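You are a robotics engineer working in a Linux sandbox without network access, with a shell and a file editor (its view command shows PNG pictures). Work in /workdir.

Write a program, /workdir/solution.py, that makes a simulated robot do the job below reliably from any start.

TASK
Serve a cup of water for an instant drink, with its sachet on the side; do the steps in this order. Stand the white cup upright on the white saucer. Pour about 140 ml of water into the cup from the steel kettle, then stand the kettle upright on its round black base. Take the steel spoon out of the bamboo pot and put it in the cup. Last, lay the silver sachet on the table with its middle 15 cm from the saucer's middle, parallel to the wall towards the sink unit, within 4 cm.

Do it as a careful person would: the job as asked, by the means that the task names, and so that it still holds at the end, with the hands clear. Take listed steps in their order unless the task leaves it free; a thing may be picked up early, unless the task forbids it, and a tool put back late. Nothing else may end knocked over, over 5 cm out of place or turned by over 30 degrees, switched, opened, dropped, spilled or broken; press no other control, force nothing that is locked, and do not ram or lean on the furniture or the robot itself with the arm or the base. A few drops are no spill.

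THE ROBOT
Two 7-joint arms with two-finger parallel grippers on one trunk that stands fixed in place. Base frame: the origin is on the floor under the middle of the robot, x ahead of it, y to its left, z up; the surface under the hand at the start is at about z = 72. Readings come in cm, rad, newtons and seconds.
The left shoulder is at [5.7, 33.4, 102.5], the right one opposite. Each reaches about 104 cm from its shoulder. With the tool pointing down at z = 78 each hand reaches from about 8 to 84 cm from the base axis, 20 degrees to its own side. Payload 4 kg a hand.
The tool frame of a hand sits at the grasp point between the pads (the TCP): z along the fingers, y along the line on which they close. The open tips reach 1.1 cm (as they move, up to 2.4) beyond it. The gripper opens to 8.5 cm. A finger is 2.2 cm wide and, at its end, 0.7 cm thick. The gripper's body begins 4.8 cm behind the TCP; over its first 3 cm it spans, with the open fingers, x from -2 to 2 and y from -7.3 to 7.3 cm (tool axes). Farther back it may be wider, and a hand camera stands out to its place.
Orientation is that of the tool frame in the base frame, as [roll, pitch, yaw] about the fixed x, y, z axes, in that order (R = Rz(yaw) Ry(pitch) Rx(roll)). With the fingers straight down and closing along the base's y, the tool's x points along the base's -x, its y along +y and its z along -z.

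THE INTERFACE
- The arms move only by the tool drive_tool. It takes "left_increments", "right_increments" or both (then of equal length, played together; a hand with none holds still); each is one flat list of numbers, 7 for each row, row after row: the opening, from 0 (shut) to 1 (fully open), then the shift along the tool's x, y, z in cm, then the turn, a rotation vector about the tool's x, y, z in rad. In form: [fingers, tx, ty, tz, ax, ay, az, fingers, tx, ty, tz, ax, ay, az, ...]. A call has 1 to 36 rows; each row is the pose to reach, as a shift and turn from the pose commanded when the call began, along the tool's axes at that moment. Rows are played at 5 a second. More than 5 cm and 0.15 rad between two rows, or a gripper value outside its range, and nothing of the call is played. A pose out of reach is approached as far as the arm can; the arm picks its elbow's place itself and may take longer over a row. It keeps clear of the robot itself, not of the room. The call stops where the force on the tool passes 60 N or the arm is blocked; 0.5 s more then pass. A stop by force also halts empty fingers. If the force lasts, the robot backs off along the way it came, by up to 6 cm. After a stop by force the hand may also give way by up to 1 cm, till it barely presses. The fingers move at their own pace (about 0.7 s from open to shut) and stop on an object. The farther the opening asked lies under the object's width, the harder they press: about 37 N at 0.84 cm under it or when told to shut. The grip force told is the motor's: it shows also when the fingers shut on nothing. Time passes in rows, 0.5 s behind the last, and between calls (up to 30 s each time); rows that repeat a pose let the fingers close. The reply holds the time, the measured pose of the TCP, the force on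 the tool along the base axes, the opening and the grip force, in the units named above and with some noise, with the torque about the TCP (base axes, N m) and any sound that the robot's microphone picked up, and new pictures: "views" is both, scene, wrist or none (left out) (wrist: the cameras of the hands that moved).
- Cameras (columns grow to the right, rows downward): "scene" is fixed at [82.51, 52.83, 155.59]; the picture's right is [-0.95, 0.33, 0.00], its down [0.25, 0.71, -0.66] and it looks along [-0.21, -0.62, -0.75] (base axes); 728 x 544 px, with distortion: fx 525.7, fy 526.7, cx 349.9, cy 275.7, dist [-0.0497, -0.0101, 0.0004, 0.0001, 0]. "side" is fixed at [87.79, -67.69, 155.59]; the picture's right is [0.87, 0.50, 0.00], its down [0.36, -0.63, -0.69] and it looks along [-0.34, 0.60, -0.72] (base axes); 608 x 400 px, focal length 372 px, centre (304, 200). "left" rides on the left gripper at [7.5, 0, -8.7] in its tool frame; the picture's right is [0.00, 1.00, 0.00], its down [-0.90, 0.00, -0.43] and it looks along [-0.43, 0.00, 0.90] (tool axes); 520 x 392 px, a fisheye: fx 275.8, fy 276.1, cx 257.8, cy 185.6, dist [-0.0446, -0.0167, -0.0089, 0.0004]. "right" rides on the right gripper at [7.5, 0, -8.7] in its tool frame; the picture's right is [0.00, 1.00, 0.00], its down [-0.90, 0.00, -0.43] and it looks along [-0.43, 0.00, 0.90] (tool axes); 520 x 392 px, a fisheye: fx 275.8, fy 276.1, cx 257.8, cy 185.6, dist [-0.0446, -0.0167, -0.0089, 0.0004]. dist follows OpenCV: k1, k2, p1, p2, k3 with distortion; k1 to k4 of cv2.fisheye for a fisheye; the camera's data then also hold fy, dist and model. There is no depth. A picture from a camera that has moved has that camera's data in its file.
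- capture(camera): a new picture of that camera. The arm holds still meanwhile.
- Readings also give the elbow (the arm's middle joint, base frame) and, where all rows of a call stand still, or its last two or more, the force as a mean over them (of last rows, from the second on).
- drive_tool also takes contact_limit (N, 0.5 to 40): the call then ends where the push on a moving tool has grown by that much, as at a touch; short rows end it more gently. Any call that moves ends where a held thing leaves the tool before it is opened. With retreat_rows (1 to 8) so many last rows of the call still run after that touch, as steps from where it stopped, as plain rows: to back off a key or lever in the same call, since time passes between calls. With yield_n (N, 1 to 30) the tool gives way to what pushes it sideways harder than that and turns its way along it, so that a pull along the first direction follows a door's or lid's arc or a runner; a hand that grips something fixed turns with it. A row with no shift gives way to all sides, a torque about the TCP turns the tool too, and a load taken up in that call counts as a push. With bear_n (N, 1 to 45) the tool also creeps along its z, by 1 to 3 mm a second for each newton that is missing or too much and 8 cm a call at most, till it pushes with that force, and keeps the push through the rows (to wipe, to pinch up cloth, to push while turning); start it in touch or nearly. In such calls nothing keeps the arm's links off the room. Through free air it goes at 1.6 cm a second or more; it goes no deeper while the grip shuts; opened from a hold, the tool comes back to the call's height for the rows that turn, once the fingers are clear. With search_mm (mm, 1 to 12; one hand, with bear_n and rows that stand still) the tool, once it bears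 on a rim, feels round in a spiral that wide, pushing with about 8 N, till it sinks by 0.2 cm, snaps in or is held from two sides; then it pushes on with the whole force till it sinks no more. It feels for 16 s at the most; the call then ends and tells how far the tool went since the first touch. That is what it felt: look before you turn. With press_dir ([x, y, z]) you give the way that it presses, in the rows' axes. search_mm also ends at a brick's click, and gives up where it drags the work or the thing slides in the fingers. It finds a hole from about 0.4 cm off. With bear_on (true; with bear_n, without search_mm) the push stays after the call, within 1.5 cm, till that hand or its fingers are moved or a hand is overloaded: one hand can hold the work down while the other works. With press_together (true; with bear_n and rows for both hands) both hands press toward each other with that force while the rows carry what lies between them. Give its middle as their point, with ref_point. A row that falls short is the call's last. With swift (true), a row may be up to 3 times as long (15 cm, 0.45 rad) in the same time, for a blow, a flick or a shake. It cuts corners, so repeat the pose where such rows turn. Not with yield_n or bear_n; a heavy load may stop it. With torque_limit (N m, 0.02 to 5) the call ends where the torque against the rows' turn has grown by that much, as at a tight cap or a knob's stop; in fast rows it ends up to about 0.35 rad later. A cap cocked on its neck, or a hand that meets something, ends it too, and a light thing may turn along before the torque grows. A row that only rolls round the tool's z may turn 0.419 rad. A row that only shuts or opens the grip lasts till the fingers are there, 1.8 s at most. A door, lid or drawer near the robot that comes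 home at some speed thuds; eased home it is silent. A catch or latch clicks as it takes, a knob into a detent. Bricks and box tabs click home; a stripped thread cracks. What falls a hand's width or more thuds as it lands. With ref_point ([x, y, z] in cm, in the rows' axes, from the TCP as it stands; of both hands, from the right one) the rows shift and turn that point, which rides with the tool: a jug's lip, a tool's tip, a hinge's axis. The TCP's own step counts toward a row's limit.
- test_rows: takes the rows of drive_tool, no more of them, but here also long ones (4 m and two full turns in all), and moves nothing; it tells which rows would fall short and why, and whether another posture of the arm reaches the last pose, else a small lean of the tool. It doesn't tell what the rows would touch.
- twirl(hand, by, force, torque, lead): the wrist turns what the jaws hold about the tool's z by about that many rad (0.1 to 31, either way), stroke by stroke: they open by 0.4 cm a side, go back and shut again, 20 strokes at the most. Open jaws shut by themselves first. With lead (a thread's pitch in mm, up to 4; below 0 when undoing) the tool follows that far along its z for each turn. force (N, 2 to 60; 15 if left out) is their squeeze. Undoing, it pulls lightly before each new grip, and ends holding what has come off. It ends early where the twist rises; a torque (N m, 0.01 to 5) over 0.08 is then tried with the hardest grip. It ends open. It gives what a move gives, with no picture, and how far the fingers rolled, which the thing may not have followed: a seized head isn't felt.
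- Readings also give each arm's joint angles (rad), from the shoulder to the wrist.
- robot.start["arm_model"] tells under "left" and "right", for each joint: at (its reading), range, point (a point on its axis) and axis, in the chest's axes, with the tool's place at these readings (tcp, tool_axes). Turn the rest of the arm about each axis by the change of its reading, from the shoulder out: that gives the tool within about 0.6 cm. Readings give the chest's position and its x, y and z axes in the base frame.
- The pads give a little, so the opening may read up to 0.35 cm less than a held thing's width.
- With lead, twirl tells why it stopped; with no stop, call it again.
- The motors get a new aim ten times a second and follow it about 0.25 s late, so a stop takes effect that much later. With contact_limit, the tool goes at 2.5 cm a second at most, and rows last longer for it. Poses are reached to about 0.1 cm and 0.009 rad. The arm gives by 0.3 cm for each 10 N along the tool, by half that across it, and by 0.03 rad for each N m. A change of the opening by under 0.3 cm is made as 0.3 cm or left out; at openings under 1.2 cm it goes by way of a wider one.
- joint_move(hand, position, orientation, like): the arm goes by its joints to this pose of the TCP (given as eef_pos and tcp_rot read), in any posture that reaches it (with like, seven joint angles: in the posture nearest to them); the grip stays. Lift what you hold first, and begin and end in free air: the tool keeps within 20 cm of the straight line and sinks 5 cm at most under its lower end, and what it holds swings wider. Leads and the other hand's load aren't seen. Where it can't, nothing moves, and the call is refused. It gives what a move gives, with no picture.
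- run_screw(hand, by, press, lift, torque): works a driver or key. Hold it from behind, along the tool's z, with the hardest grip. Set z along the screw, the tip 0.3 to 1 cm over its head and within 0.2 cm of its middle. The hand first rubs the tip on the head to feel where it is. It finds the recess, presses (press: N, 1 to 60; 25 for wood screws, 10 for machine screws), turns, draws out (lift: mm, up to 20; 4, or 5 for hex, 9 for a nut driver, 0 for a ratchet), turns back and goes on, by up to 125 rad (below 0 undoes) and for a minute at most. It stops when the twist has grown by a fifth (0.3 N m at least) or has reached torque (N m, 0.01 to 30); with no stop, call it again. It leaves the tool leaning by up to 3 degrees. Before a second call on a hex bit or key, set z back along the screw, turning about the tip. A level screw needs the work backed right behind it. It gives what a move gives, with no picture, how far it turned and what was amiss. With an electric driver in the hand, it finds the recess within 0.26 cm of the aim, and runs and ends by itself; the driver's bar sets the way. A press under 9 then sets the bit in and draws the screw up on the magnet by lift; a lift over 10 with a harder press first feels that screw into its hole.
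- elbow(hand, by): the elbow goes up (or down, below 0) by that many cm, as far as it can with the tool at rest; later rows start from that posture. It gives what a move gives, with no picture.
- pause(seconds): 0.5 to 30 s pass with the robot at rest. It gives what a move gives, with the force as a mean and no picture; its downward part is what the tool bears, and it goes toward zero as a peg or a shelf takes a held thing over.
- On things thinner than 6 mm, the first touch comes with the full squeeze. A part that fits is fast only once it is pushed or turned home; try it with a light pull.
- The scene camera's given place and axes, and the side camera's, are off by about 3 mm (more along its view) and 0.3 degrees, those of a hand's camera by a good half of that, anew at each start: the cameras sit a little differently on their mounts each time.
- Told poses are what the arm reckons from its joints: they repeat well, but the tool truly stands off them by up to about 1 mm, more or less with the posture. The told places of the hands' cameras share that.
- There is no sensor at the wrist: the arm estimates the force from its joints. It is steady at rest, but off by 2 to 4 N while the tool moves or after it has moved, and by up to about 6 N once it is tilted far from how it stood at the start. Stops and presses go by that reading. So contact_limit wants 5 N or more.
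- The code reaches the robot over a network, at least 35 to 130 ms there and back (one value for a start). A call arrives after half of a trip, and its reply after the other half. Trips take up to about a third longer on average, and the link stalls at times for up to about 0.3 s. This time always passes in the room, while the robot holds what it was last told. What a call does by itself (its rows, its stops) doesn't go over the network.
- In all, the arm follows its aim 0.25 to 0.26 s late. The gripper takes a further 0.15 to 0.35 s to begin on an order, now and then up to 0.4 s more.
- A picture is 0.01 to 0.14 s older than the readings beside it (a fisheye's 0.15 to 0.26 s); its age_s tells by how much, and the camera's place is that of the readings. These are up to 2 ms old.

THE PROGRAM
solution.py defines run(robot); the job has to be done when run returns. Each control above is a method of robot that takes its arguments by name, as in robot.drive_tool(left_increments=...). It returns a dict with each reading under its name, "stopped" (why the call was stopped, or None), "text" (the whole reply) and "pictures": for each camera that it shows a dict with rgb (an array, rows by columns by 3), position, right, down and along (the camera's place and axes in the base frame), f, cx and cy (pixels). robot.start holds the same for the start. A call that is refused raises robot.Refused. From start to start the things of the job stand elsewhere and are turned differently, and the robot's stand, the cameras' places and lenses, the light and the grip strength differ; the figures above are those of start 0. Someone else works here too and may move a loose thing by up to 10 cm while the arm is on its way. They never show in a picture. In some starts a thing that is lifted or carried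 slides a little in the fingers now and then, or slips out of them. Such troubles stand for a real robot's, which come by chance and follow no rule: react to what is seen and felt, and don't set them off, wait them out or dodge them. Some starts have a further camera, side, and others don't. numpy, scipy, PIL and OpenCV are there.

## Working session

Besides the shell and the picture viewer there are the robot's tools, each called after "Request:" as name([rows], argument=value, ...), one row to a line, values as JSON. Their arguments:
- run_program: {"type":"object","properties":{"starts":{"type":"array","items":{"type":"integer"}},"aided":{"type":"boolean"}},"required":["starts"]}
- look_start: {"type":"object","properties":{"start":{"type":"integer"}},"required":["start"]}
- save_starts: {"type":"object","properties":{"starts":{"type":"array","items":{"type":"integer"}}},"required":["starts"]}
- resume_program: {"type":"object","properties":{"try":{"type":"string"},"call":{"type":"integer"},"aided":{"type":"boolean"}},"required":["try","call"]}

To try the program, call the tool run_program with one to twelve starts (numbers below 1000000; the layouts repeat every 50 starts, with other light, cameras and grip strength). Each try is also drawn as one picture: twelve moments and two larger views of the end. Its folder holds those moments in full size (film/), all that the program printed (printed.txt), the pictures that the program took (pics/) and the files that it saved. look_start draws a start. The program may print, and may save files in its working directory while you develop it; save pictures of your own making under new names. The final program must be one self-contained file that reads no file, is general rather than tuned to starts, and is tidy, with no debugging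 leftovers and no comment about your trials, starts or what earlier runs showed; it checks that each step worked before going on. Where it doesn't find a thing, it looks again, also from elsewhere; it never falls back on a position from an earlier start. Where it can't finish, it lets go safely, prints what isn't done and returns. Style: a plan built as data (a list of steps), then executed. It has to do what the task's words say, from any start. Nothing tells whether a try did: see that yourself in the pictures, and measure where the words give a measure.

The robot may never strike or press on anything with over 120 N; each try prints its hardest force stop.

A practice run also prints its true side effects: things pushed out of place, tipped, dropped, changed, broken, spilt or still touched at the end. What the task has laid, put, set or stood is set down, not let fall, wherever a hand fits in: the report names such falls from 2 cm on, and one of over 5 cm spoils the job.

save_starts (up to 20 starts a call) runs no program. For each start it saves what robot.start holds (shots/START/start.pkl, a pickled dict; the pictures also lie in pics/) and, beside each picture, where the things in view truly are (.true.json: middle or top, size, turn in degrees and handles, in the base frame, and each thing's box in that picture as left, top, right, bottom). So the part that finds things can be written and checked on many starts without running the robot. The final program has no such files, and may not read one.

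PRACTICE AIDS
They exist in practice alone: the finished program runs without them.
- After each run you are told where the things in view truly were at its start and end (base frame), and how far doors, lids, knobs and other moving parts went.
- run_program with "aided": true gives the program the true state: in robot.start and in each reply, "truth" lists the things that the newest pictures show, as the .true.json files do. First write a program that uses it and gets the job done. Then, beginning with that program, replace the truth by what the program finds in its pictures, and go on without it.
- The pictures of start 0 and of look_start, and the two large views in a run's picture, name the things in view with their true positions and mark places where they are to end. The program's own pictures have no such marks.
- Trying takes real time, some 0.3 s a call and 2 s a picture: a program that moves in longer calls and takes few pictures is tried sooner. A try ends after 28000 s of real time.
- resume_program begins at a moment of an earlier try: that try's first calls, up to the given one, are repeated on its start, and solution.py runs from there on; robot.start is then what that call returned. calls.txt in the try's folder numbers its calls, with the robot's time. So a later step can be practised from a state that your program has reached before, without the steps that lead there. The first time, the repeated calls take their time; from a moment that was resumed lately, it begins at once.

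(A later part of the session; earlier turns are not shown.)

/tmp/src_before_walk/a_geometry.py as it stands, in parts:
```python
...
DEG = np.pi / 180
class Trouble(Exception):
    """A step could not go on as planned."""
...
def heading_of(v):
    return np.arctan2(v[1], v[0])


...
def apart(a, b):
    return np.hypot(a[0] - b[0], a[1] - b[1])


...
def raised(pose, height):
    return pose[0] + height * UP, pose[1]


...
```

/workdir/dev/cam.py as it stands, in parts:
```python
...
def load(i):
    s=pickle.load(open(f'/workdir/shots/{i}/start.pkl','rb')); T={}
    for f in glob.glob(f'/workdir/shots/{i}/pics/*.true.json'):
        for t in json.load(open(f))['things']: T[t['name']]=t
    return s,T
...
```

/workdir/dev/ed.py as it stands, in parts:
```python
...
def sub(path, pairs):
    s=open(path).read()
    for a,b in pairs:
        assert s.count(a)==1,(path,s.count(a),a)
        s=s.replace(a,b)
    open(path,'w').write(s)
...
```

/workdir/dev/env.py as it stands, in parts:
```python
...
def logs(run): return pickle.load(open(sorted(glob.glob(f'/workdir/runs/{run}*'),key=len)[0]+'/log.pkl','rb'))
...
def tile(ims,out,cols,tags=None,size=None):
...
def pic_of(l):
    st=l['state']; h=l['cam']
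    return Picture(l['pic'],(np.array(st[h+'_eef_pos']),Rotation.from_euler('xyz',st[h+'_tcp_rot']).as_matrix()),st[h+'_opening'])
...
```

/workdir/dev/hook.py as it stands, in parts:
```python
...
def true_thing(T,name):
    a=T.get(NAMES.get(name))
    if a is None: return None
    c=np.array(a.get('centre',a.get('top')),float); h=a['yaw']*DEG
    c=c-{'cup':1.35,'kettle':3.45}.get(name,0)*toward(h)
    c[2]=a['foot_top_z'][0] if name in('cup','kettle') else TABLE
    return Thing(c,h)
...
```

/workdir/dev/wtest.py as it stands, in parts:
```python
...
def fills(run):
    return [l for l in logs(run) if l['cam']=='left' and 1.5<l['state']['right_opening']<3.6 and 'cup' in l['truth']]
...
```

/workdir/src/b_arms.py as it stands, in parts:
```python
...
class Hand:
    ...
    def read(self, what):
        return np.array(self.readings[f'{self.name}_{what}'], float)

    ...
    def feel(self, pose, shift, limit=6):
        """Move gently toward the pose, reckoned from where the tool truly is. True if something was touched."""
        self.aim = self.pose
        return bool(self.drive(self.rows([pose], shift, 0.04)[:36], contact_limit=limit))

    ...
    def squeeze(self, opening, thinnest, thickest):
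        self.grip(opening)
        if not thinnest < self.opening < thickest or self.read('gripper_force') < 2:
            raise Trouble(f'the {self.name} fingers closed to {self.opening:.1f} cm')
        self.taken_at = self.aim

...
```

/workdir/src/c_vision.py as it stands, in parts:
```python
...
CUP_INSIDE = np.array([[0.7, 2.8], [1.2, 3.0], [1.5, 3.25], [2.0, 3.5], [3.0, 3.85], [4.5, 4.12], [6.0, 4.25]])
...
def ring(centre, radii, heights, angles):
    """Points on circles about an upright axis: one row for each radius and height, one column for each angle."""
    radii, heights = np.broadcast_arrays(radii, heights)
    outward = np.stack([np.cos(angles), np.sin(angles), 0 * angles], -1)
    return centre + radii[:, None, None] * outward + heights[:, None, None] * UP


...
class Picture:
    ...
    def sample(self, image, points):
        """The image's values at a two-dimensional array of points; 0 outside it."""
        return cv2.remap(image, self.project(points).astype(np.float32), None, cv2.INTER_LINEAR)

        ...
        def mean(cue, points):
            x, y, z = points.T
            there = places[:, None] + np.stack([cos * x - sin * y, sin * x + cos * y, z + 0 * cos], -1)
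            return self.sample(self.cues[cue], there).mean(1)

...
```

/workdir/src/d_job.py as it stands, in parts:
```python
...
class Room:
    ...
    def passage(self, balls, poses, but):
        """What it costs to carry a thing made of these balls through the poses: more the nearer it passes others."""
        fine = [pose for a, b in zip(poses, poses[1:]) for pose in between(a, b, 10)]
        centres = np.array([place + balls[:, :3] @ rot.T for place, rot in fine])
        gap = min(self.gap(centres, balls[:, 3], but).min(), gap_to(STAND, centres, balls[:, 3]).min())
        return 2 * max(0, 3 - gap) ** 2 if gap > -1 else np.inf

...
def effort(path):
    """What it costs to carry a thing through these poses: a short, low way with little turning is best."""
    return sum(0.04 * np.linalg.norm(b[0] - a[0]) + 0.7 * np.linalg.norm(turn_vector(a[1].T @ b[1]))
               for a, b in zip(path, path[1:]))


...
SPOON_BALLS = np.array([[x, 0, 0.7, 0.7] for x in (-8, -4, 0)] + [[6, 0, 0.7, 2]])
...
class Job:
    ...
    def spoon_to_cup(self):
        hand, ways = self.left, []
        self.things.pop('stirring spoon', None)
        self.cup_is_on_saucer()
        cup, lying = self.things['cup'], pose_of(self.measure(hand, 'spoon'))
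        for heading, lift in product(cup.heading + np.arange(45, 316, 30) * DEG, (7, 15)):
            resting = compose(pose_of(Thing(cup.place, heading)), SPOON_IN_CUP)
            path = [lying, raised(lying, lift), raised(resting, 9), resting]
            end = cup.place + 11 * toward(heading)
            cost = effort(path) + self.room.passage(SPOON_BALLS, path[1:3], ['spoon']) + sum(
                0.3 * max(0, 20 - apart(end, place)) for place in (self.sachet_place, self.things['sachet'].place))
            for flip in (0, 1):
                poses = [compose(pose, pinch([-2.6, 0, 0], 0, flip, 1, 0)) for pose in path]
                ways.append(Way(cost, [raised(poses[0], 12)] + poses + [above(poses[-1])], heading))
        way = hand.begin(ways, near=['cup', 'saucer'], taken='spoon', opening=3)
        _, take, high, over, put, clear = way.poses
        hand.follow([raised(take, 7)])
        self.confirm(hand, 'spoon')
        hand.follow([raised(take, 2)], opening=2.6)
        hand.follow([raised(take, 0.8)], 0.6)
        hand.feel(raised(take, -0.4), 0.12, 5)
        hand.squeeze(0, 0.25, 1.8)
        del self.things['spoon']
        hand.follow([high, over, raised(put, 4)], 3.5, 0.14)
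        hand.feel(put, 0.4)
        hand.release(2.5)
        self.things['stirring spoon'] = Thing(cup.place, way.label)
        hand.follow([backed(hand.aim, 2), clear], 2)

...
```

```bash
cd /workdir && ls runs | tail -40 | tr '\n' ' '; echo; for r in runs/02[6-9]_*; do echo == $r; grep -n -E ' 5 l|spoon_to_cup l' $r/trace.txt | grep -B3 -E 'g(0\.[2-9]|1\.[0-7])[0-9]*/[1-9][0-9]' | awk 'NR<=5' | cut -c1-170; done
```

```text
022_start105 022_start107 022_start113 022_start116 022_start122 022_start126 022_start128 022_start134 022_start136 022_start140 022_start144 023_start4 023_start41 024_start1 024_start4 025_start1 025_start4 026_start19 026_start48 027_start0 027_start19 027_start48 028_start22 028_start25 028_start40 028_start7 029_start20 029_start39 029_start7 029_start75 030_start20 031_start20 032_start20 033_start10 033_start16 033_start20 033_start38 034_start38 035_start38 036_start38 
== runs/026_start19
273:427.4 5 l drive p[58.24, 32.17, 76.36] F[-0.2, 1.6, -1.1] M[-0.15, -0.09, 0.07] g2.64/0 
274:428.4 5 l drive p[58.17, 32.12, 75.14] F[1.3, 0.4, 0.2] M[-0.03, 0.14, 0.1] g2.64/0 
275:431.0 5 l drive p[58.24, 32.15, 74.37] F[0.7, -0.1, 1.0] M[0.1, -0.06, 0.08] g2.64/0  | stopped in row 10 (left hand): the force on the tool changed by as much as was
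276:432.2 5 l drive p[58.25, 32.15, 74.42] F[1.2, -0.1, 1.1] M[0.06, 0.02, 0.05] g1.23/42 
277:438.4 5 l drive p[58.01, 22.04, 86.28] F[1.3, -0.6, -1.0] M[0.14, 0.23, 0.13] g1.23/42 
== runs/026_start48
227:350.8 5 l drive p[57.56, 38.42, 76.37] F[-1.2, -0.3, 1.9] M[0.02, -0.2, 0.03] g2.65/0 
228:351.9 5 l drive p[57.56, 38.45, 75.15] F[-0.4, 0.7, 1.0] M[-0.05, -0.05, 0.21] g2.65/0 
229:354.4 5 l drive p[57.63, 38.45, 74.37] F[0.2, 0.5, 1.3] M[-0.05, -0.02, 0.06] g2.65/0  | stopped in row 10 (left hand): the force on the tool changed by as much as wa
230:355.7 5 l drive p[57.65, 38.46, 74.42] F[0.5, -0.1, 2.9] M[0.06, -0.03, 0.03] g1.09/21 
--
== runs/027_start0
92:180.4 5 l drive p[62.59, 38.11, 76.28] F[-0.2, 0.4, -0.6] M[-0.12, -0.1, -0.11] g2.55/0 
93:181.4 5 l drive p[62.63, 38.12, 75.13] F[-0.1, -1.1, 0.8] M[0.05, -0.07, 0.11] g2.55/0 
94:184.1 5 l drive p[62.62, 38.16, 74.35] F[1.2, -0.8, -0.3] M[-0.04, 0.1, -0.01] g2.55/0  | stopped in row 10 (left hand): the force on the tool changed by as much as wa
95:185.3 5 l drive p[62.63, 38.16, 74.39] F[1.8, -1.0, 1.5] M[0.05, 0.2, -0.09] g1.15/36 
96:190.3 5 l drive p[52.78, 10.38, 91.38] F[0.0, -1.7, -2.4] M[0.33, 0.02, 0.1] g1.15/37 
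== runs/027_start19
159:290.9 5 l drive p[71.89, 27.22, 76.3] F[1.4, -0.6, -0.8] M[0.14, 0.13, 0.0] g2.60/0 
160:291.9 5 l drive p[71.86, 27.24, 75.13] F[1.3, 0.0, -0.9] M[0.05, 0.06, -0.02] g2.60/0 
161:294.7 5 l drive p[71.94, 27.22, 74.35] F[2.0, 0.0, -1.0] M[0.11, 0.21, 0.09] g2.60/0  | stopped in row 10 (left hand): the force on the tool changed by as much as was
162:295.9 5 l drive p[71.95, 27.22, 74.39] F[2.1, -0.1, -0.5] M[0.13, 0.17, 0.04] g1.16/42 
163:303.7 5 l drive p[57.04, 21.76, 91.37] F[1.9, -2.0, -2.4] M[0.56, 0.22, 0.12] g1.16/42 
== runs/027_start48
144:248.0 5 l drive p[69.78, 36.33, 76.27] F[0.9, -1.6, 1.5] M[0.23, 0.2, 0.16] g2.58/0 
145:249.0 5 l drive p[69.81, 36.36, 75.01] F[0.7, -0.8, 0.7] M[0.1, -0.06, 0.07] g2.58/0 
146:251.2 5 l drive p[69.87, 36.38, 74.37] F[-0.3, -0.4, 2.3] M[0.21, -0.12, 0.08] g2.58/0  | stopped in row 8 (left hand): the force on the tool changed by as much as wa
147:252.7 5 l drive p[69.83, 36.36, 74.41] F[0.2, -0.3, 1.4] M[0.19, -0.13, 0.04] g1.16/21 
148:260.5 5 l drive p[55.27, 14.8, 91.12] F[2.5, 1.3, 0.1] M[-0.03, 0.47, 0.08] g1.16/22 
== runs/028_start22
241:383.3 5 l drive p[48.3, 32.91, 76.36] F[1.8, -1.3, -0.1] M[0.1, 0.27, 0.06] g2.62/0 
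242:384.2 5 l drive p[48.29, 32.88, 75.13] F[1.7, -0.5, 0.1] M[0.01, 0.28, 0.08] g2.62/0 
243:386.8 5 l drive p[48.35, 32.9, 74.38] F[1.0, -0.5, 0.2] M[0.03, 0.12, 0.12] g2.62/0  | stopped in row 10 (left hand): the force on the tool changed by as much as was 
244:388.1 5 l drive p[48.35, 32.9, 74.43] F[1.0, -0.7, 1.2] M[0.1, 0.09, 0.08] g1.22/38 
245:391.9 5 l drive p[39.5, 3.18, 86.26] F[-1.4, -1.7, -2.1] M[0.36, -0.24, 0.17] g1.22/39 
== runs/028_start25
230:354.1 5 l drive p[63.22, 43.11, 76.33] F[0.3, 0.1, -0.6] M[0.01, -0.23, -0.14] g2.65/0 
231:355.1 5 l drive p[63.18, 43.08, 75.1] F[1.2, -0.7, 0.4] M[0.13, 0.09, -0.15] g2.65/0 
232:357.4 5 l drive p[63.22, 43.09, 74.48] F[0.8, 0.2, 0.9] M[0.07, 0.07, -0.22] g2.65/0  | stopped in row 9 (left hand): the force on the tool changed by as much as was 
233:359.1 5 l drive p[63.28, 43.14, 74.48] F[1.7, 0.7, 2.0] M[0.02, 0.21, -0.18] g1.16/42 
234:363.0 5 l drive p[49.81, 12.4, 86.26] F[1.0, 1.7, 1.7] M[-0.58, 0.28, -0.04] g1.16/42 
== runs/028_start40
308:523.1 5 l drive p[63.18, 33.25, 76.39] F[0.3, -2.1, 0.7] M[0.13, 0.16, -0.01] g2.57/0 
309:524.1 5 l drive p[63.22, 33.24, 75.17] F[1.6, -1.8, 0.2] M[0.07, 0.29, 0.05] g2.57/0 
310:526.9 5 l drive p[63.2, 33.24, 74.33] F[0.8, -2.4, 0.8] M[0.2, 0.26, 0.06] g2.57/0  | stopped in row 10 (left hand): the force on the tool changed by as much as was a
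311:528.0 5 l drive p[63.21, 33.24, 74.37] F[0.7, -2.7, 0.2] M[0.24, 0.19, 0.01] g1.16/35 
--
== runs/028_start7
== runs/029_start20
== runs/029_start39
228:343.9 5 l drive p[48.48, 32.89, 76.34] F[-2.4, -2.3, 1.3] M[0.51, -0.38, 0.14] g2.60/0 
229:344.9 5 l drive p[48.5, 32.89, 75.06] F[-0.3, 0.0, 2.5] M[0.17, -0.08, 0.15] g2.60/0 
230:347.7 5 l drive p[48.45, 32.86, 74.37] F[0.6, 1.9, 3.2] M[-0.2, 0.04, 0.17] g2.60/0  | stopped in row 10 (left hand): the force on the tool changed by as much as was 
231:349.0 5 l drive p[48.45, 32.85, 74.42] F[-0.3, -0.7, 1.9] M[0.19, -0.09, 0.08] g1.15/40 
232:352.8 5 l drive p[47.37, 0.08, 86.46] F[-0.8, -1.9, 2.9] M[0.13, 0.07, 0.23] g1.15/40 
== runs/029_start7
238:380.2 5 l drive p[48.62, 33.32, 76.35] F[-2.8, -0.8, 0.7] M[0.13, -0.5, -0.07] g2.56/0 
239:381.2 5 l drive p[48.67, 33.33, 75.23] F[-0.8, -1.3, 2.1] M[0.1, -0.08, -0.13] g2.56/0 
240:383.5 5 l drive p[48.67, 33.31, 74.67] F[-1.7, -0.8, 1.6] M[-0.03, -0.13, 0.01] g2.56/0  | stopped in row 9 (left hand): the force on the tool changed by as much as w
241:384.8 5 l drive p[48.88, 33.4, 75.43] F[-3.2, 0.3, 16.1] M[0.49, -0.59, 0.0] g0.61/43 
242:389.8 5 l drive p[25.96, 0.37, 86.21] F[-1.3, -2.7, 0.3] M[0.03, 0.02, -0.17] g0.36/40 
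== runs/029_start75
230:342.6 5 l drive p[62.76, 43.14, 76.37] F[-1.4, -1.4, -1.8] M[0.25, -0.29, 0.07] g2.62/0 
231:343.6 5 l drive p[62.75, 43.11, 75.13] F[0.2, -1.5, -0.7] M[0.23, -0.07, 0.07] g2.62/0 
232:345.9 5 l drive p[62.68, 43.15, 74.35] F[-2.3, -1.6, 2.0] M[0.29, -0.32, 0.17] g2.62/0  | stopped in row 9 (left hand): the force on the tool changed by as much as wa
233:347.0 5 l drive p[62.69, 43.14, 74.4] F[-1.7, -1.8, 1.2] M[0.24, -0.27, 0.17] g1.12/24 
234:350.8 5 l drive p[49.62, 12.17, 86.24] F[0.4, -1.7, -2.1] M[0.16, -0.05, 0.14] g1.12/23 
```

```bash
cd /workdir && cat dev/wdata.py dev/wview.py dev/env.py dev/ed.py; cat dev/wtest.py | head -40
```

```text
"""cache of unrolled cup walls for all pours -> /tmp/walls.pkl"""
exec(open('/workdir/dev/wtest.py').read().split("if __name__")[0])
import os
D=pickle.load(open('/workdir/dev/walls.pkl','rb')) if os.path.exists('/workdir/dev/walls.pkl') else {}
heights=np.arange(0.7,5.75,0.05); radii=np.interp(heights,*CUP_INSIDE.T)
for run in RUNS+[d.split('/')[-1] for d in sorted(glob.glob('/workdir/runs/0*')) if d.split('/')[-1]>'028' and os.path.exists(d+'/log.pkl')]:
    if run in D: continue
    F=fills(run)
    if not F: continue
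    t=true_thing(F[0]['truth'],'cup'); p=pic_of(F[0]); r,s=search([p],'rim',t.place+spread(np.arange(-2,2.1,0.25),[0])[0])
    wall=ring(r.place,radii,heights,heading_of(r.place-p.eye)+np.linspace(-1.5,1.5,90))
    D[run]=np.array([p.sample(np.asarray(l['pic']['rgb'],np.float32),wall) for l in F])
pickle.dump(D,open('/workdir/dev/walls.pkl','wb')); print({k:len(v) for k,v in D.items()})
exec(open('/workdir/dev/wtest.py').read().split("if __name__")[0])
def crop(l,c,r=64):
    p=pic_of(l); u,v=p.project(c+4*UP).astype(int); return np.pad(l['pic']['rgb'],((r,r),(r,r),(0,0)))[v:v+2*r,u:u+2*r]
if __name__=='__main__':
    ims=[];tags=[]
    for run in sys.argv[1:]:
        F=fills(run); c=F[0]['things']['cup'][0]; W=[_water_in(pic_of(l),c) for l in F]; print(run,np.round(W).astype(int))
        n=len(F)
        for i in [0,n-10,n-8,n-6,n-4,n-3,n-2,n-1]: i=max(i,0); ims.append(crop(F[i],c)*1.4); tags.append('%d: %.0f'%(i,W[i]))
    tile(ims,'/tmp/v.png',8 if len(ims)>8 else 4,tags,(195,195) if len(ims)>8 else (300,300))
import sys,glob,json,pickle,time
src=''.join(open(f).read() for f in sorted(glob.glob('/workdir/src/[a-d]*.py')))+open('/workdir/dev/hook.py').read()
exec(compile(src,'all','exec'))
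np.set_printoptions(precision=2,suppress=True,linewidth=200)
def logs(run): return pickle.load(open(sorted(glob.glob(f'/workdir/runs/{run}*'),key=len)[0]+'/log.pkl','rb'))
def shots(i):
    s=pickle.load(open(f'/workdir/shots/{i}/start.pkl','rb')); T={}
    for f in glob.glob(f'/workdir/shots/{i}/pics/*.true.json'):
        for t in json.load(open(f))['things']: T[t['name']]=t
    return s,T
def tile(ims,out,cols,tags=None,size=None):
    r=[]
    for i,im in enumerate(ims):
        im=np.clip(np.nan_to_num(im),0,255).astype(np.uint8)
        im=np.ascontiguousarray(im[:,:,::-1] if im.ndim==3 else np.dstack([im]*3))
        if size: im=cv2.resize(im,size,interpolation=cv2.INTER_AREA if size[0]<im.shape[1] else cv2.INTER_CUBIC)
        if tags: cv2.putText(im,str(tags[i]),(3,13),0,0.45,(0,255,255),1)
        r.append(im)
    while len(r)%cols: r.append(r[0]*0)
    cv2.imwrite(out,np.vstack([np.hstack(r[i:i+cols]) for i in range(0,len(r),cols)]))
def pic_of(l):
    st=l['state']; h=l['cam']
    return Picture(l['pic'],(np.array(st[h+'_eef_pos']),Rotation.from_euler('xyz',st[h+'_tcp_rot']).as_matrix()),st[h+'_opening'])
def start_pics(s): return [pic_of(dict(state=s,cam=h,pic=s['pictures'][h])) for h in ('left','right')]
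def true_all(T):
    t=T['pale worktable top']; t=np.array(t.get('top',t.get('centre')))
    D={n:true_thing(T,n) for n in ('saucer','cup','kettle','base','sachet')}
    if D['sachet']: D['sachet']=Thing(D['sachet'].place+0.6*toward(D['sachet'].heading+np.pi/2),D['sachet'].heading)
    D['pot']=Thing(t+[2.3,29,0]); D['mug']=Thing(t+[15.3,-38,0]); return D,t
import re
def sub(path, pairs):
    s=open(path).read()
    for a,b in pairs:
        assert s.count(a)==1,(path,s.count(a),a)
        s=s.replace(a,b)
    open(path,'w').write(s)
def cut(path,a,b,new):
    s=open(path).read(); i=s.index(a); j=s.index(b,i) if b else len(s); open(path,'w').write(s[:i]+new+s[j:])
exec(open('/workdir/dev/env.py').read())
def fills(run):
    return [l for l in logs(run) if l['cam']=='left' and 1.5<l['state']['right_opening']<3.6 and 'cup' in l['truth']]
RUNS=['019_start19','019_start48','020_start48','021_start19','026_start19','026_start48']
if __name__=='__main__':
  ims=[]
  for run in RUNS:
    F=fills(run); print(run,len(F))
    if not F: continue
    t=true_thing(F[0]['truth'],'cup')
    for l in (F[0],F[-1]):
        p=pic_of(l); r,s=search([p],'rim',t.place+spread(np.arange(-2,2.1,0.25),[0])[0]); print('  rim',r.place-t.place,round(float(s),2),'eye',p.eye-t.place, l['truth']['cup']['tilt'])
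        u,v=p.project(t.place+4*UP).astype(int); R=62; K=3
        im=cv2.resize(np.pad(l['pic']['rgb'],((R,R),(R,R),(0,0)))[v:v+2*R,u:u+2*R],None,fx=K,fy=K,interpolation=cv2.INTER_CUBIC)
        im=np.clip(im*1.5,0,255).astype(np.uint8)
        for c,col in ((t.place,(255,0,0)),(r.place,(0,255,0))):
            for q in p.project(c+circle(4.5,6,24)[0]): cv2.circle(im,tuple(((q-[u-R,v-R]+0.5)*K).astype(int)),1,col,-1)
        ims.append(im)
  tile(ims,'/tmp/v.png',4)
```

```bash
cd /workdir && export OMP_NUM_THREADS=1 && python3 - <<'E'
exec(open('dev/ed.py').read())
sub('src/d_job.py',[("""        hand.feel(raised(take, -0.4), 0.12, 5)
        hand.squeeze(0, 0.25, 1.8)
""","""        if hand.feel(raised(take, -0.05), 0.15, 15):
            raise Trouble('a finger came down on the spoon')
        hand.squeeze(0, 0.8, 1.6)
"""),("""            cost = effort(path) + self.room.passage(SPOON_BALLS, path[1:3], ['spoon']) + sum(
                0.3 * max(0, 20 - apart(end, place)) for place in (self.sachet_place, self.things['sachet'].place))
""","""            cost = effort(path) + self.room.passage(SPOON_BALLS, path[1:3], ['spoon'])
            cost += 0.3 * max(0, self.room.edge + 12 - end[0])
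            cost += sum(0.3 * max(0, 20 - apart(end, place)) for place in (self.sachet_place, self.things['sachet'].place))
""")])
E
python3 dev/wdata.py; python3 - <<'E'
exec(open('/workdir/dev/env.py').read())
D=pickle.load(open('/workdir/dev/walls.pkl','rb'))
ims=[];tags=[]
for run,W in D.items():
    n=len(W)
    for i in (0,n-7,n-4,n-1):
        i=max(i,0); ims.append(W[i][::-1]*1.5); tags.append('%s %d'%(run[:3]+run[9:],i))
tile(ims,'/tmp/v.png',12,tags,(130,130))
E
```

```text
{'019_start19': 17, '019_start48': 17, '020_start48': 26, '021_start19': 24, '026_start19': 28, '026_start48': 27, '028_start22': 32, '028_start25': 34, '028_start40': 34, '029_start20': 31, '029_start39': 33, '029_start7': 33, '029_start75': 34, '033_start10': 28, '033_start16': 32, '033_start20': 31, '033_start38': 29}
```

View /tmp/v.png

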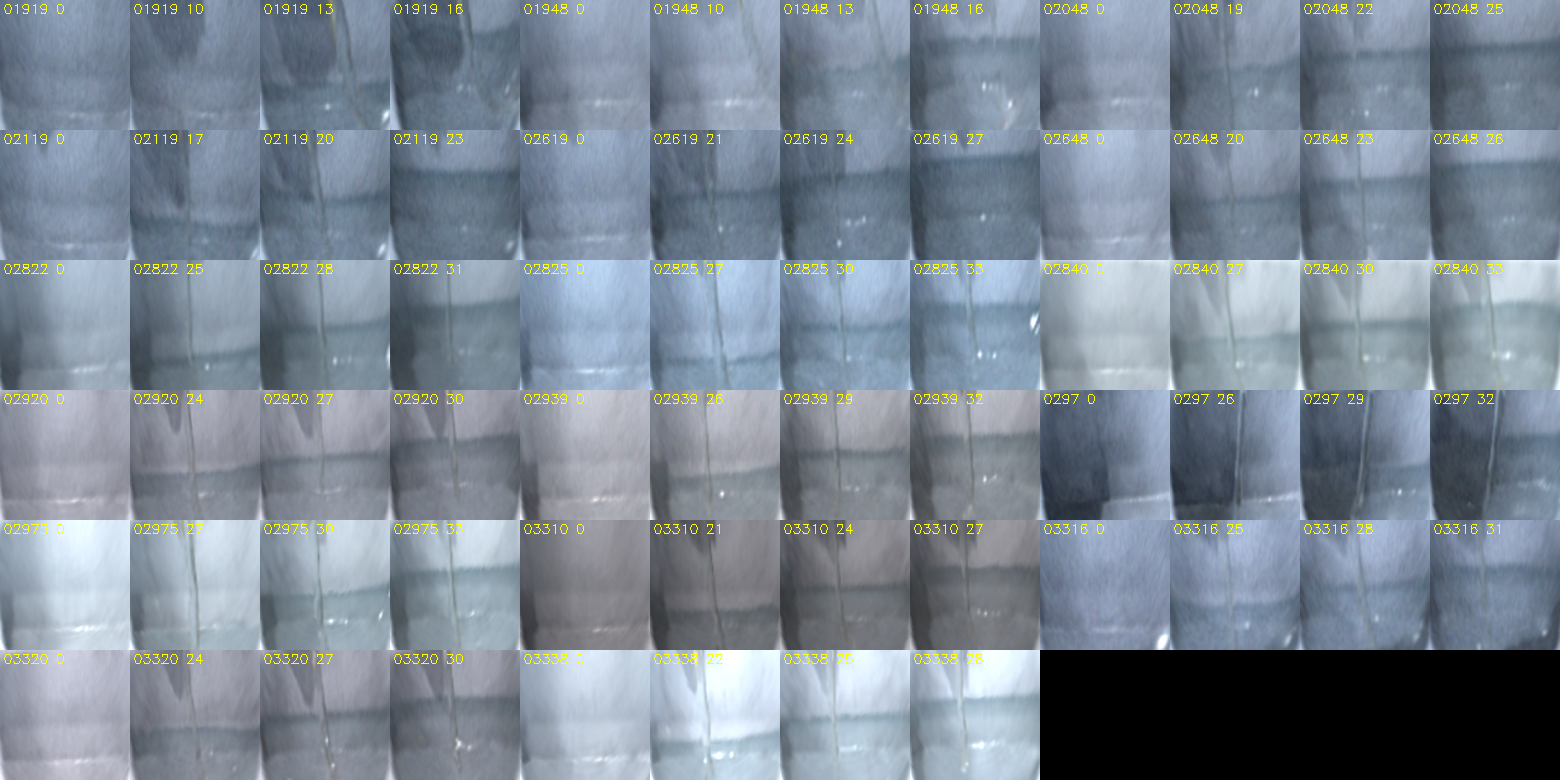

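```bash
cd /workdir && export OMP_NUM_THREADS=1 && cat > dev/wtry.py <<'E'
exec(open('/workdir/dev/env.py').read())
D=pickle.load(open('/workdir/dev/walls.pkl','rb'))
heights=np.arange(0.7,5.75,0.05); radii=np.interp(heights,*CUP_INSIDE.T); ML=np.cumsum(np.pi*radii**2*0.05)
def gauge(W,mix=(1.05,-0.5,-0.5),cols=(12,78),power=0,top=None,k=6,lo=-0.02,hi=0.08,off=5):
    W=W[:,cols[0]:cols[1]]; n=W.shape[1]//6*6; W=W[:,:n].reshape(len(heights),-1,6,3).mean(2)
    red=np.log(W+off)@mix
    rise=cv2.filter2D(red,-1,np.r_[[-1]*k,0,[1]*k][:,None]/k)
    rise=np.clip(rise,lo,hi)
    if top: s=np.sort(rise,1)[:,-top:].mean(1)
    else:
        w=W[20:].mean((0,2))**power; s=rise@w/w.sum()
    s=s*(heights>1.4)*(heights<5.4); i=int(np.argmax(s)); return ML[i],s[i]
def report(name,show=False,**kw):
    emp=[];wet=[]
    for run,W in D.items():
        r=np.array([gauge(w,**kw) for w in W]); n=len(W)
        m=n-(12 if n>20 else 7); emp.append(r[:m,1].max()); wet.append(r[-4:,1].min())
        if show: print(run,'e%.3f'%emp[-1],' '.join('%.0f:%.0f'%(a,1000*b) for a,b in r[-10:]))
    emp,wet=np.array(emp),np.array(wet)
    print(name,'empty max %.3f %.3f'%tuple(np.sort(emp)[::-1][:2]),'wet min',np.sort(wet)[:4].round(3).tolist(),'ratio %.2f'%(wet.min()/emp.max()))
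if __name__=='__main__':
    report('base')
    for p in (2,4,6): report('pow%d'%p,power=p)
    for t in (4,6): report('top%d'%t,top=t)
    for mix in ((1.15,-0.5,-0.5),(1.3,-0.5,-0.5),(1.05,-1,0),(1.2,-1,0),(1.05,-0.7,-0.3)): report(str(mix),power=4,mix=mix,hi=0.12)
    report('wide',power=4,cols=(6,84)); report('k8',power=4,k=8); report('k4',power=4,k=4)
E
python3 dev/wtry.py
```

```text
base empty max 0.045 0.037 wet min [0.014, 0.029, 0.031, 0.045] ratio 0.30
pow2 empty max 0.048 0.032 wet min [0.021, 0.028, 0.031, 0.047] ratio 0.44
pow4 empty max 0.051 0.027 wet min [0.027, 0.031, 0.033, 0.048] ratio 0.54
pow6 empty max 0.052 0.022 wet min [0.026, 0.031, 0.042, 0.048] ratio 0.50
top4 empty max 0.075 0.063 wet min [0.043, 0.045, 0.051, 0.058] ratio 0.57
top6 empty max 0.062 0.060 wet min [0.031, 0.041, 0.046, 0.056] ratio 0.50
(1.15, -0.5, -0.5) empty max 0.067 0.035 wet min [0.033, 0.038, 0.043, 0.062] ratio 0.50
(1.3, -0.5, -0.5) empty max 0.091 0.046 wet min [0.042, 0.048, 0.057, 0.083] ratio 0.47
(1.05, -1, 0) empty max 0.048 0.027 wet min [0.027, 0.03, 0.033, 0.045] ratio 0.56
(1.2, -1, 0) empty max 0.073 0.040 wet min [0.036, 0.04, 0.046, 0.068] ratio 0.50
(1.05, -0.7, -0.3) empty max 0.050 0.027 wet min [0.027, 0.031, 0.033, 0.047] ratio 0.55
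wide empty max 0.047 0.026 wet min [0.028, 0.029, 0.042, 0.047] ratio 0.59
k8 empty max 0.053 0.028 wet min [0.028, 0.031, 0.034, 0.05] ratio 0.53
k4 empty max 0.044 0.024 wet min [0.023, 0.026, 0.032, 0.041] ratio 0.52
```

```bash
cd /workdir && export OMP_NUM_THREADS=1 && python3 - <<'E'
exec(open('dev/wtry.py').read().split("if __name__")[0])
for run,W in D.items():
    r=np.array([gauge(w,power=4,cols=(6,84)) for w in W]); print(run[:3]+run[9:],'e%.0f'%(1000*r[:max(6,len(W)-15),1].max()),' '.join('%.0f:%.0f'%(a,1000*b) for a,b in r[-14:]))
E
```

```text
01919 e5 157:4 101:3 38:3 40:2 42:8 173:3 87:6 203:1 34:11 48:37 62:39 96:29 144:41 165:46
01948 e8 22:8 26:7 24:7 24:5 24:8 24:9 22:7 26:7 21:22 60:39 92:28 123:51 136:52 146:55
02048 e11 27:5 26:9 24:15 50:45 58:60 69:51 80:53 94:46 108:49 116:53 121:56 126:60 133:53 136:65
02119 e10 34:5 157:3 58:4 34:9 40:3 26:45 36:53 48:45 67:54 85:50 94:50 111:53 128:65 141:78
02619 e9 58:5 34:26 40:61 50:56 64:63 71:49 85:40 104:50 116:52 126:53 139:52 152:53 168:52 173:76
02648 e5 21:19 38:47 48:60 56:45 60:51 73:37 85:54 92:48 99:56 116:61 128:58 139:59 152:55 162:72
02822 e5 176:3 126:4 131:4 21:3 21:3 21:3 21:14 48:51 62:55 75:46 99:53 108:58 126:59 136:60
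02825 e7 146:5 121:4 123:7 136:5 144:4 168:4 27:20 40:46 62:44 85:49 96:54 111:58 123:57 136:59
02840 e6 118:4 121:4 123:4 21:26 38:49 50:57 60:54 75:48 85:51 96:57 104:56 116:57 123:58 139:61
02920 e3 154:2 111:1 206:2 21:26 40:57 52:50 62:54 64:48 80:47 89:56 96:50 106:60 113:54 128:58
02939 e4 131:4 21:3 21:2 21:7 21:23 44:54 52:52 62:42 80:49 92:52 104:58 113:59 126:59 133:62
0297 e9 118:6 121:10 123:8 133:6 126:8 126:8 21:5 21:7 44:45 56:51 75:42 99:50 116:49 133:58
02975 e6 21:5 136:5 133:5 21:5 118:4 133:5 21:5 22:19 48:61 64:55 82:47 99:61 113:67 128:68
03310 e4 136:4 128:4 133:2 118:3 113:2 21:18 38:48 54:53 67:55 82:54 94:56 108:54 118:59 131:59
03316 e10 21:5 21:7 21:11 104:5 21:28 36:33 48:50 62:50 73:47 92:49 99:47 113:49 118:52 133:59
03320 e4 206:2 178:1 128:1 126:2 36:35 48:49 60:52 71:54 85:50 94:53 101:47 111:61 121:54 128:58
03338 e7 21:6 21:6 21:5 21:5 21:7 21:34 40:49 54:53 67:50 80:53 96:57 108:59 118:62 128:65
```

```bash
cd /workdir && export OMP_NUM_THREADS=1 && python3 - <<'E'
exec(open('dev/wtry.py').read().split("if __name__")[0])
W=D['029_start7']
for cols in ((8,40),(60,84)):
  for f in (-1,-3):
    P=np.log(W[f][:,cols[0]:cols[1]].mean(1)+5); P0=np.log(W[20][:,cols[0]:cols[1]].mean(1)+5)
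    print(cols,f,W[f][40:,cols[0]:cols[1]].mean((0,1)))
    for c in range(3): print('  ',(100*(P-P0)[30:90:3,c]).round().astype(int))
ims=[]
for i in (20,26,28,30,32):
    w=W[i][::-1]; L=w/cv2.GaussianBlur(w,(0,0),8); ims.append(128+(L-1)*600)
L=logs('029_start7'); F=[l for l in L if l['cam']=='left' and 1.5<l['state']['right_opening']<3.6 and 'cup' in l['truth']]
ims.append(F[-1]['pic']['rgb'][:,64:456]*1.5)
tile(ims,'/tmp/v.png',3,None,(392,392))
E
```

```text
(8, 40) -1 [47.76 55.2  64.82]
   [  0  -2  -1   4   2  -2  -4  -8 -11 -13 -14 -16 -14 -12 -11  -9  -8  -6  -3  -3]
   [ -1  -2  -1   2   1  -3  -5 -10 -12 -13 -15 -16 -13 -12 -11 -10  -9  -6  -3  -2]
   [ -6  -7  -6  -3  -4  -7  -9 -14 -15 -16 -18 -17 -14 -12 -11 -11  -9  -7  -5  -3]
(8, 40) -3 [51.34 59.37 70.61]
   [ 10   9   9  10   9   3  -6 -10 -12 -10  -9  -6  -4  -2   1   1   1   3   4   5]
   [  9   8   9  10   8   2  -6 -11 -11  -9  -9  -6  -3  -1   0   0   0   2   4   5]
   [  4   3   5   5   3  -1  -7 -10 -10  -8  -8  -6  -4  -2   0   0   1   2   4   4]
(60, 84) -1 [ 81.9   92.96 107.37]
   [ -7 -18 -21 -21 -19 -15 -14 -20 -24 -28 -33 -33 -21  -9  -6  -4  -4  -3  -1   0]
   [ -3 -13 -16 -16 -15 -11 -11 -17 -21 -22 -26 -27 -17  -8  -6  -4  -4  -3  -1  -1]
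   [ -5 -13 -16 -17 -15 -12 -11 -16 -20 -22 -26 -26 -17  -9  -7  -5  -4  -3  -2  -1]
(60, 84) -3 [ 92.84 104.46 120.41]
   [-11 -11 -10 -12 -15 -19 -20 -12  -1   3   2   2   2   3   4   4   6   7   8   8]
   [ -6  -6  -6  -7  -9 -12 -14  -8   0   3   2   2   2   3   3   4   6   8   7   7]
   [ -7  -6  -6  -7  -9 -11 -12  -8  -1   2   1   2   2   2   3   4   6   6   7   7]
```

View /tmp/v.png

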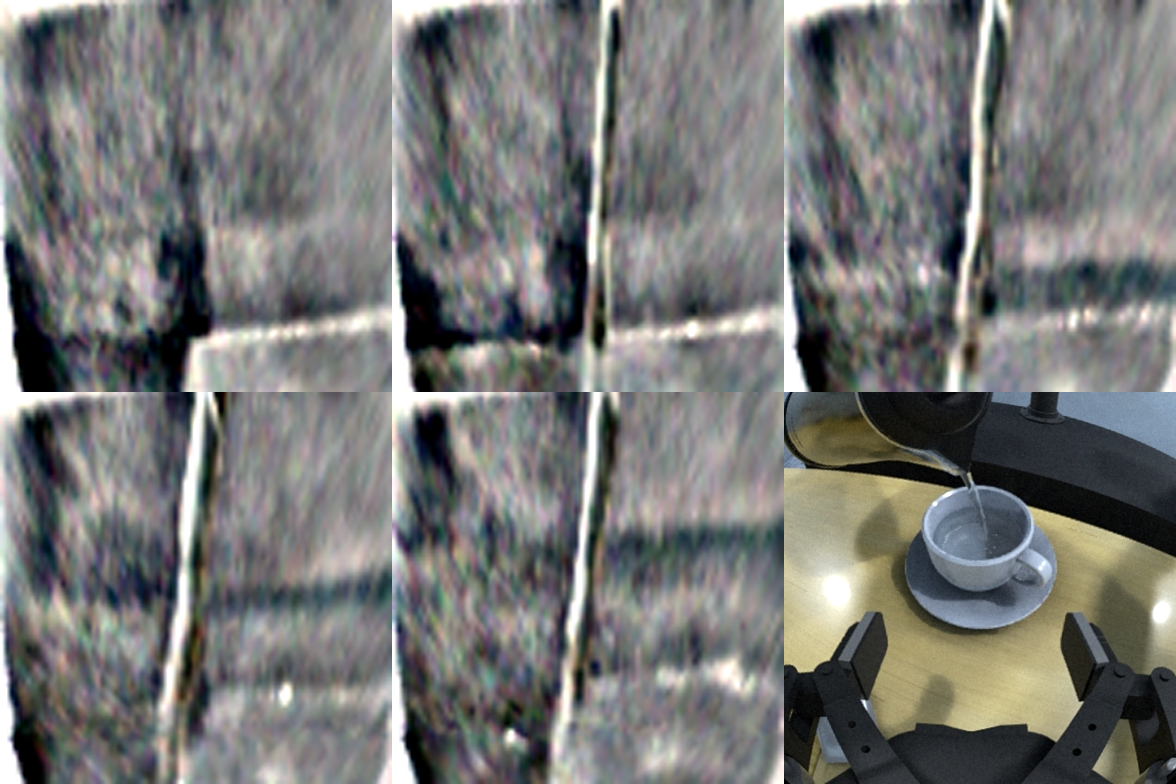

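```bash
cd /workdir && export OMP_NUM_THREADS=1 && python3 - <<'E'
exec(open('dev/wtest.py').read().split("if __name__")[0])
import os
hs=np.arange(2.5,5.2,0.1); rs=np.interp(hs,*CUP_INSIDE.T); A=np.arange(0,360,30)*DEG
seen=set()
print('      ',np.arange(0,360,30))
for d in sorted(glob.glob('runs/02[2-9]_*')+glob.glob('runs/033*')):
    run=d.split('/')[-1]; s=run.split('_')[1]
    if s in seen or not os.path.exists(d+'/log.pkl'): continue
    for l in logs(run):
        if l['tag'] in('cup','rim') and 'cup' in l['truth']:
            t=true_thing(l['truth'],'cup'); p=pic_of(l)
            if apart(p.eye,t.place)<9:
                W=p.sample(p.rgb,ring(t.place,rs,hs,A)).mean((0,2)); print('%-9s'%s,(100*W/W.max()).round().astype(int),'%.0f'%W.max()); seen.add(s); break
for run in pickle.load(open('dev/walls.pkl','rb')):
    F=fills(run); t=true_thing(F[0]['truth'],'cup'); p=pic_of(F[0]); print(run[:3]+run[9:],'%.0f'%(heading_of(t.place-p.eye)/DEG%360),end='; ')
E
```

```text
       [  0  30  60  90 120 150 180 210 240 270 300 330]
start102  [ 72  78  74  68  61  50  55  69  80  95 100  83] 156
start105  [ 76  84  74  72  63  55  61  77  86  98 100  81] 162
start107  [ 90  69  53  52  50  52  54  76  86  92 100  99] 127
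start113  [ 86  71  50  44  43  42  51  72  84  97 100  98] 160
start116  [ 87  55  39  40  39  39  43  68  82  96 100  98] 175
start122  [ 90  68  47  46  51  51  53  74  83  93 100  97] 137
start126  [ 85  83  77  74  72  60  60  77  86  97 100  95] 143
start128  [ 90  79  66  62  59  50  54  74  83  97 100  98] 134
start134  [ 89  67  48  48  43  44  47  69  82  95 100  96] 149
start136  [ 89  88  85  85  77  63  56  63  81  95 100  79] 132
start140  [ 81  81  65  60  54  48  52  69  82  97 100  81] 139
start144  [ 92  83  75  70  66  53  55  69  81  96 100  97] 135Traceback (most recent call last):
  File "<stdin>", line 9, in <module>
  File "<string>", line 5, in logs
EOFError: Ran out of input
```

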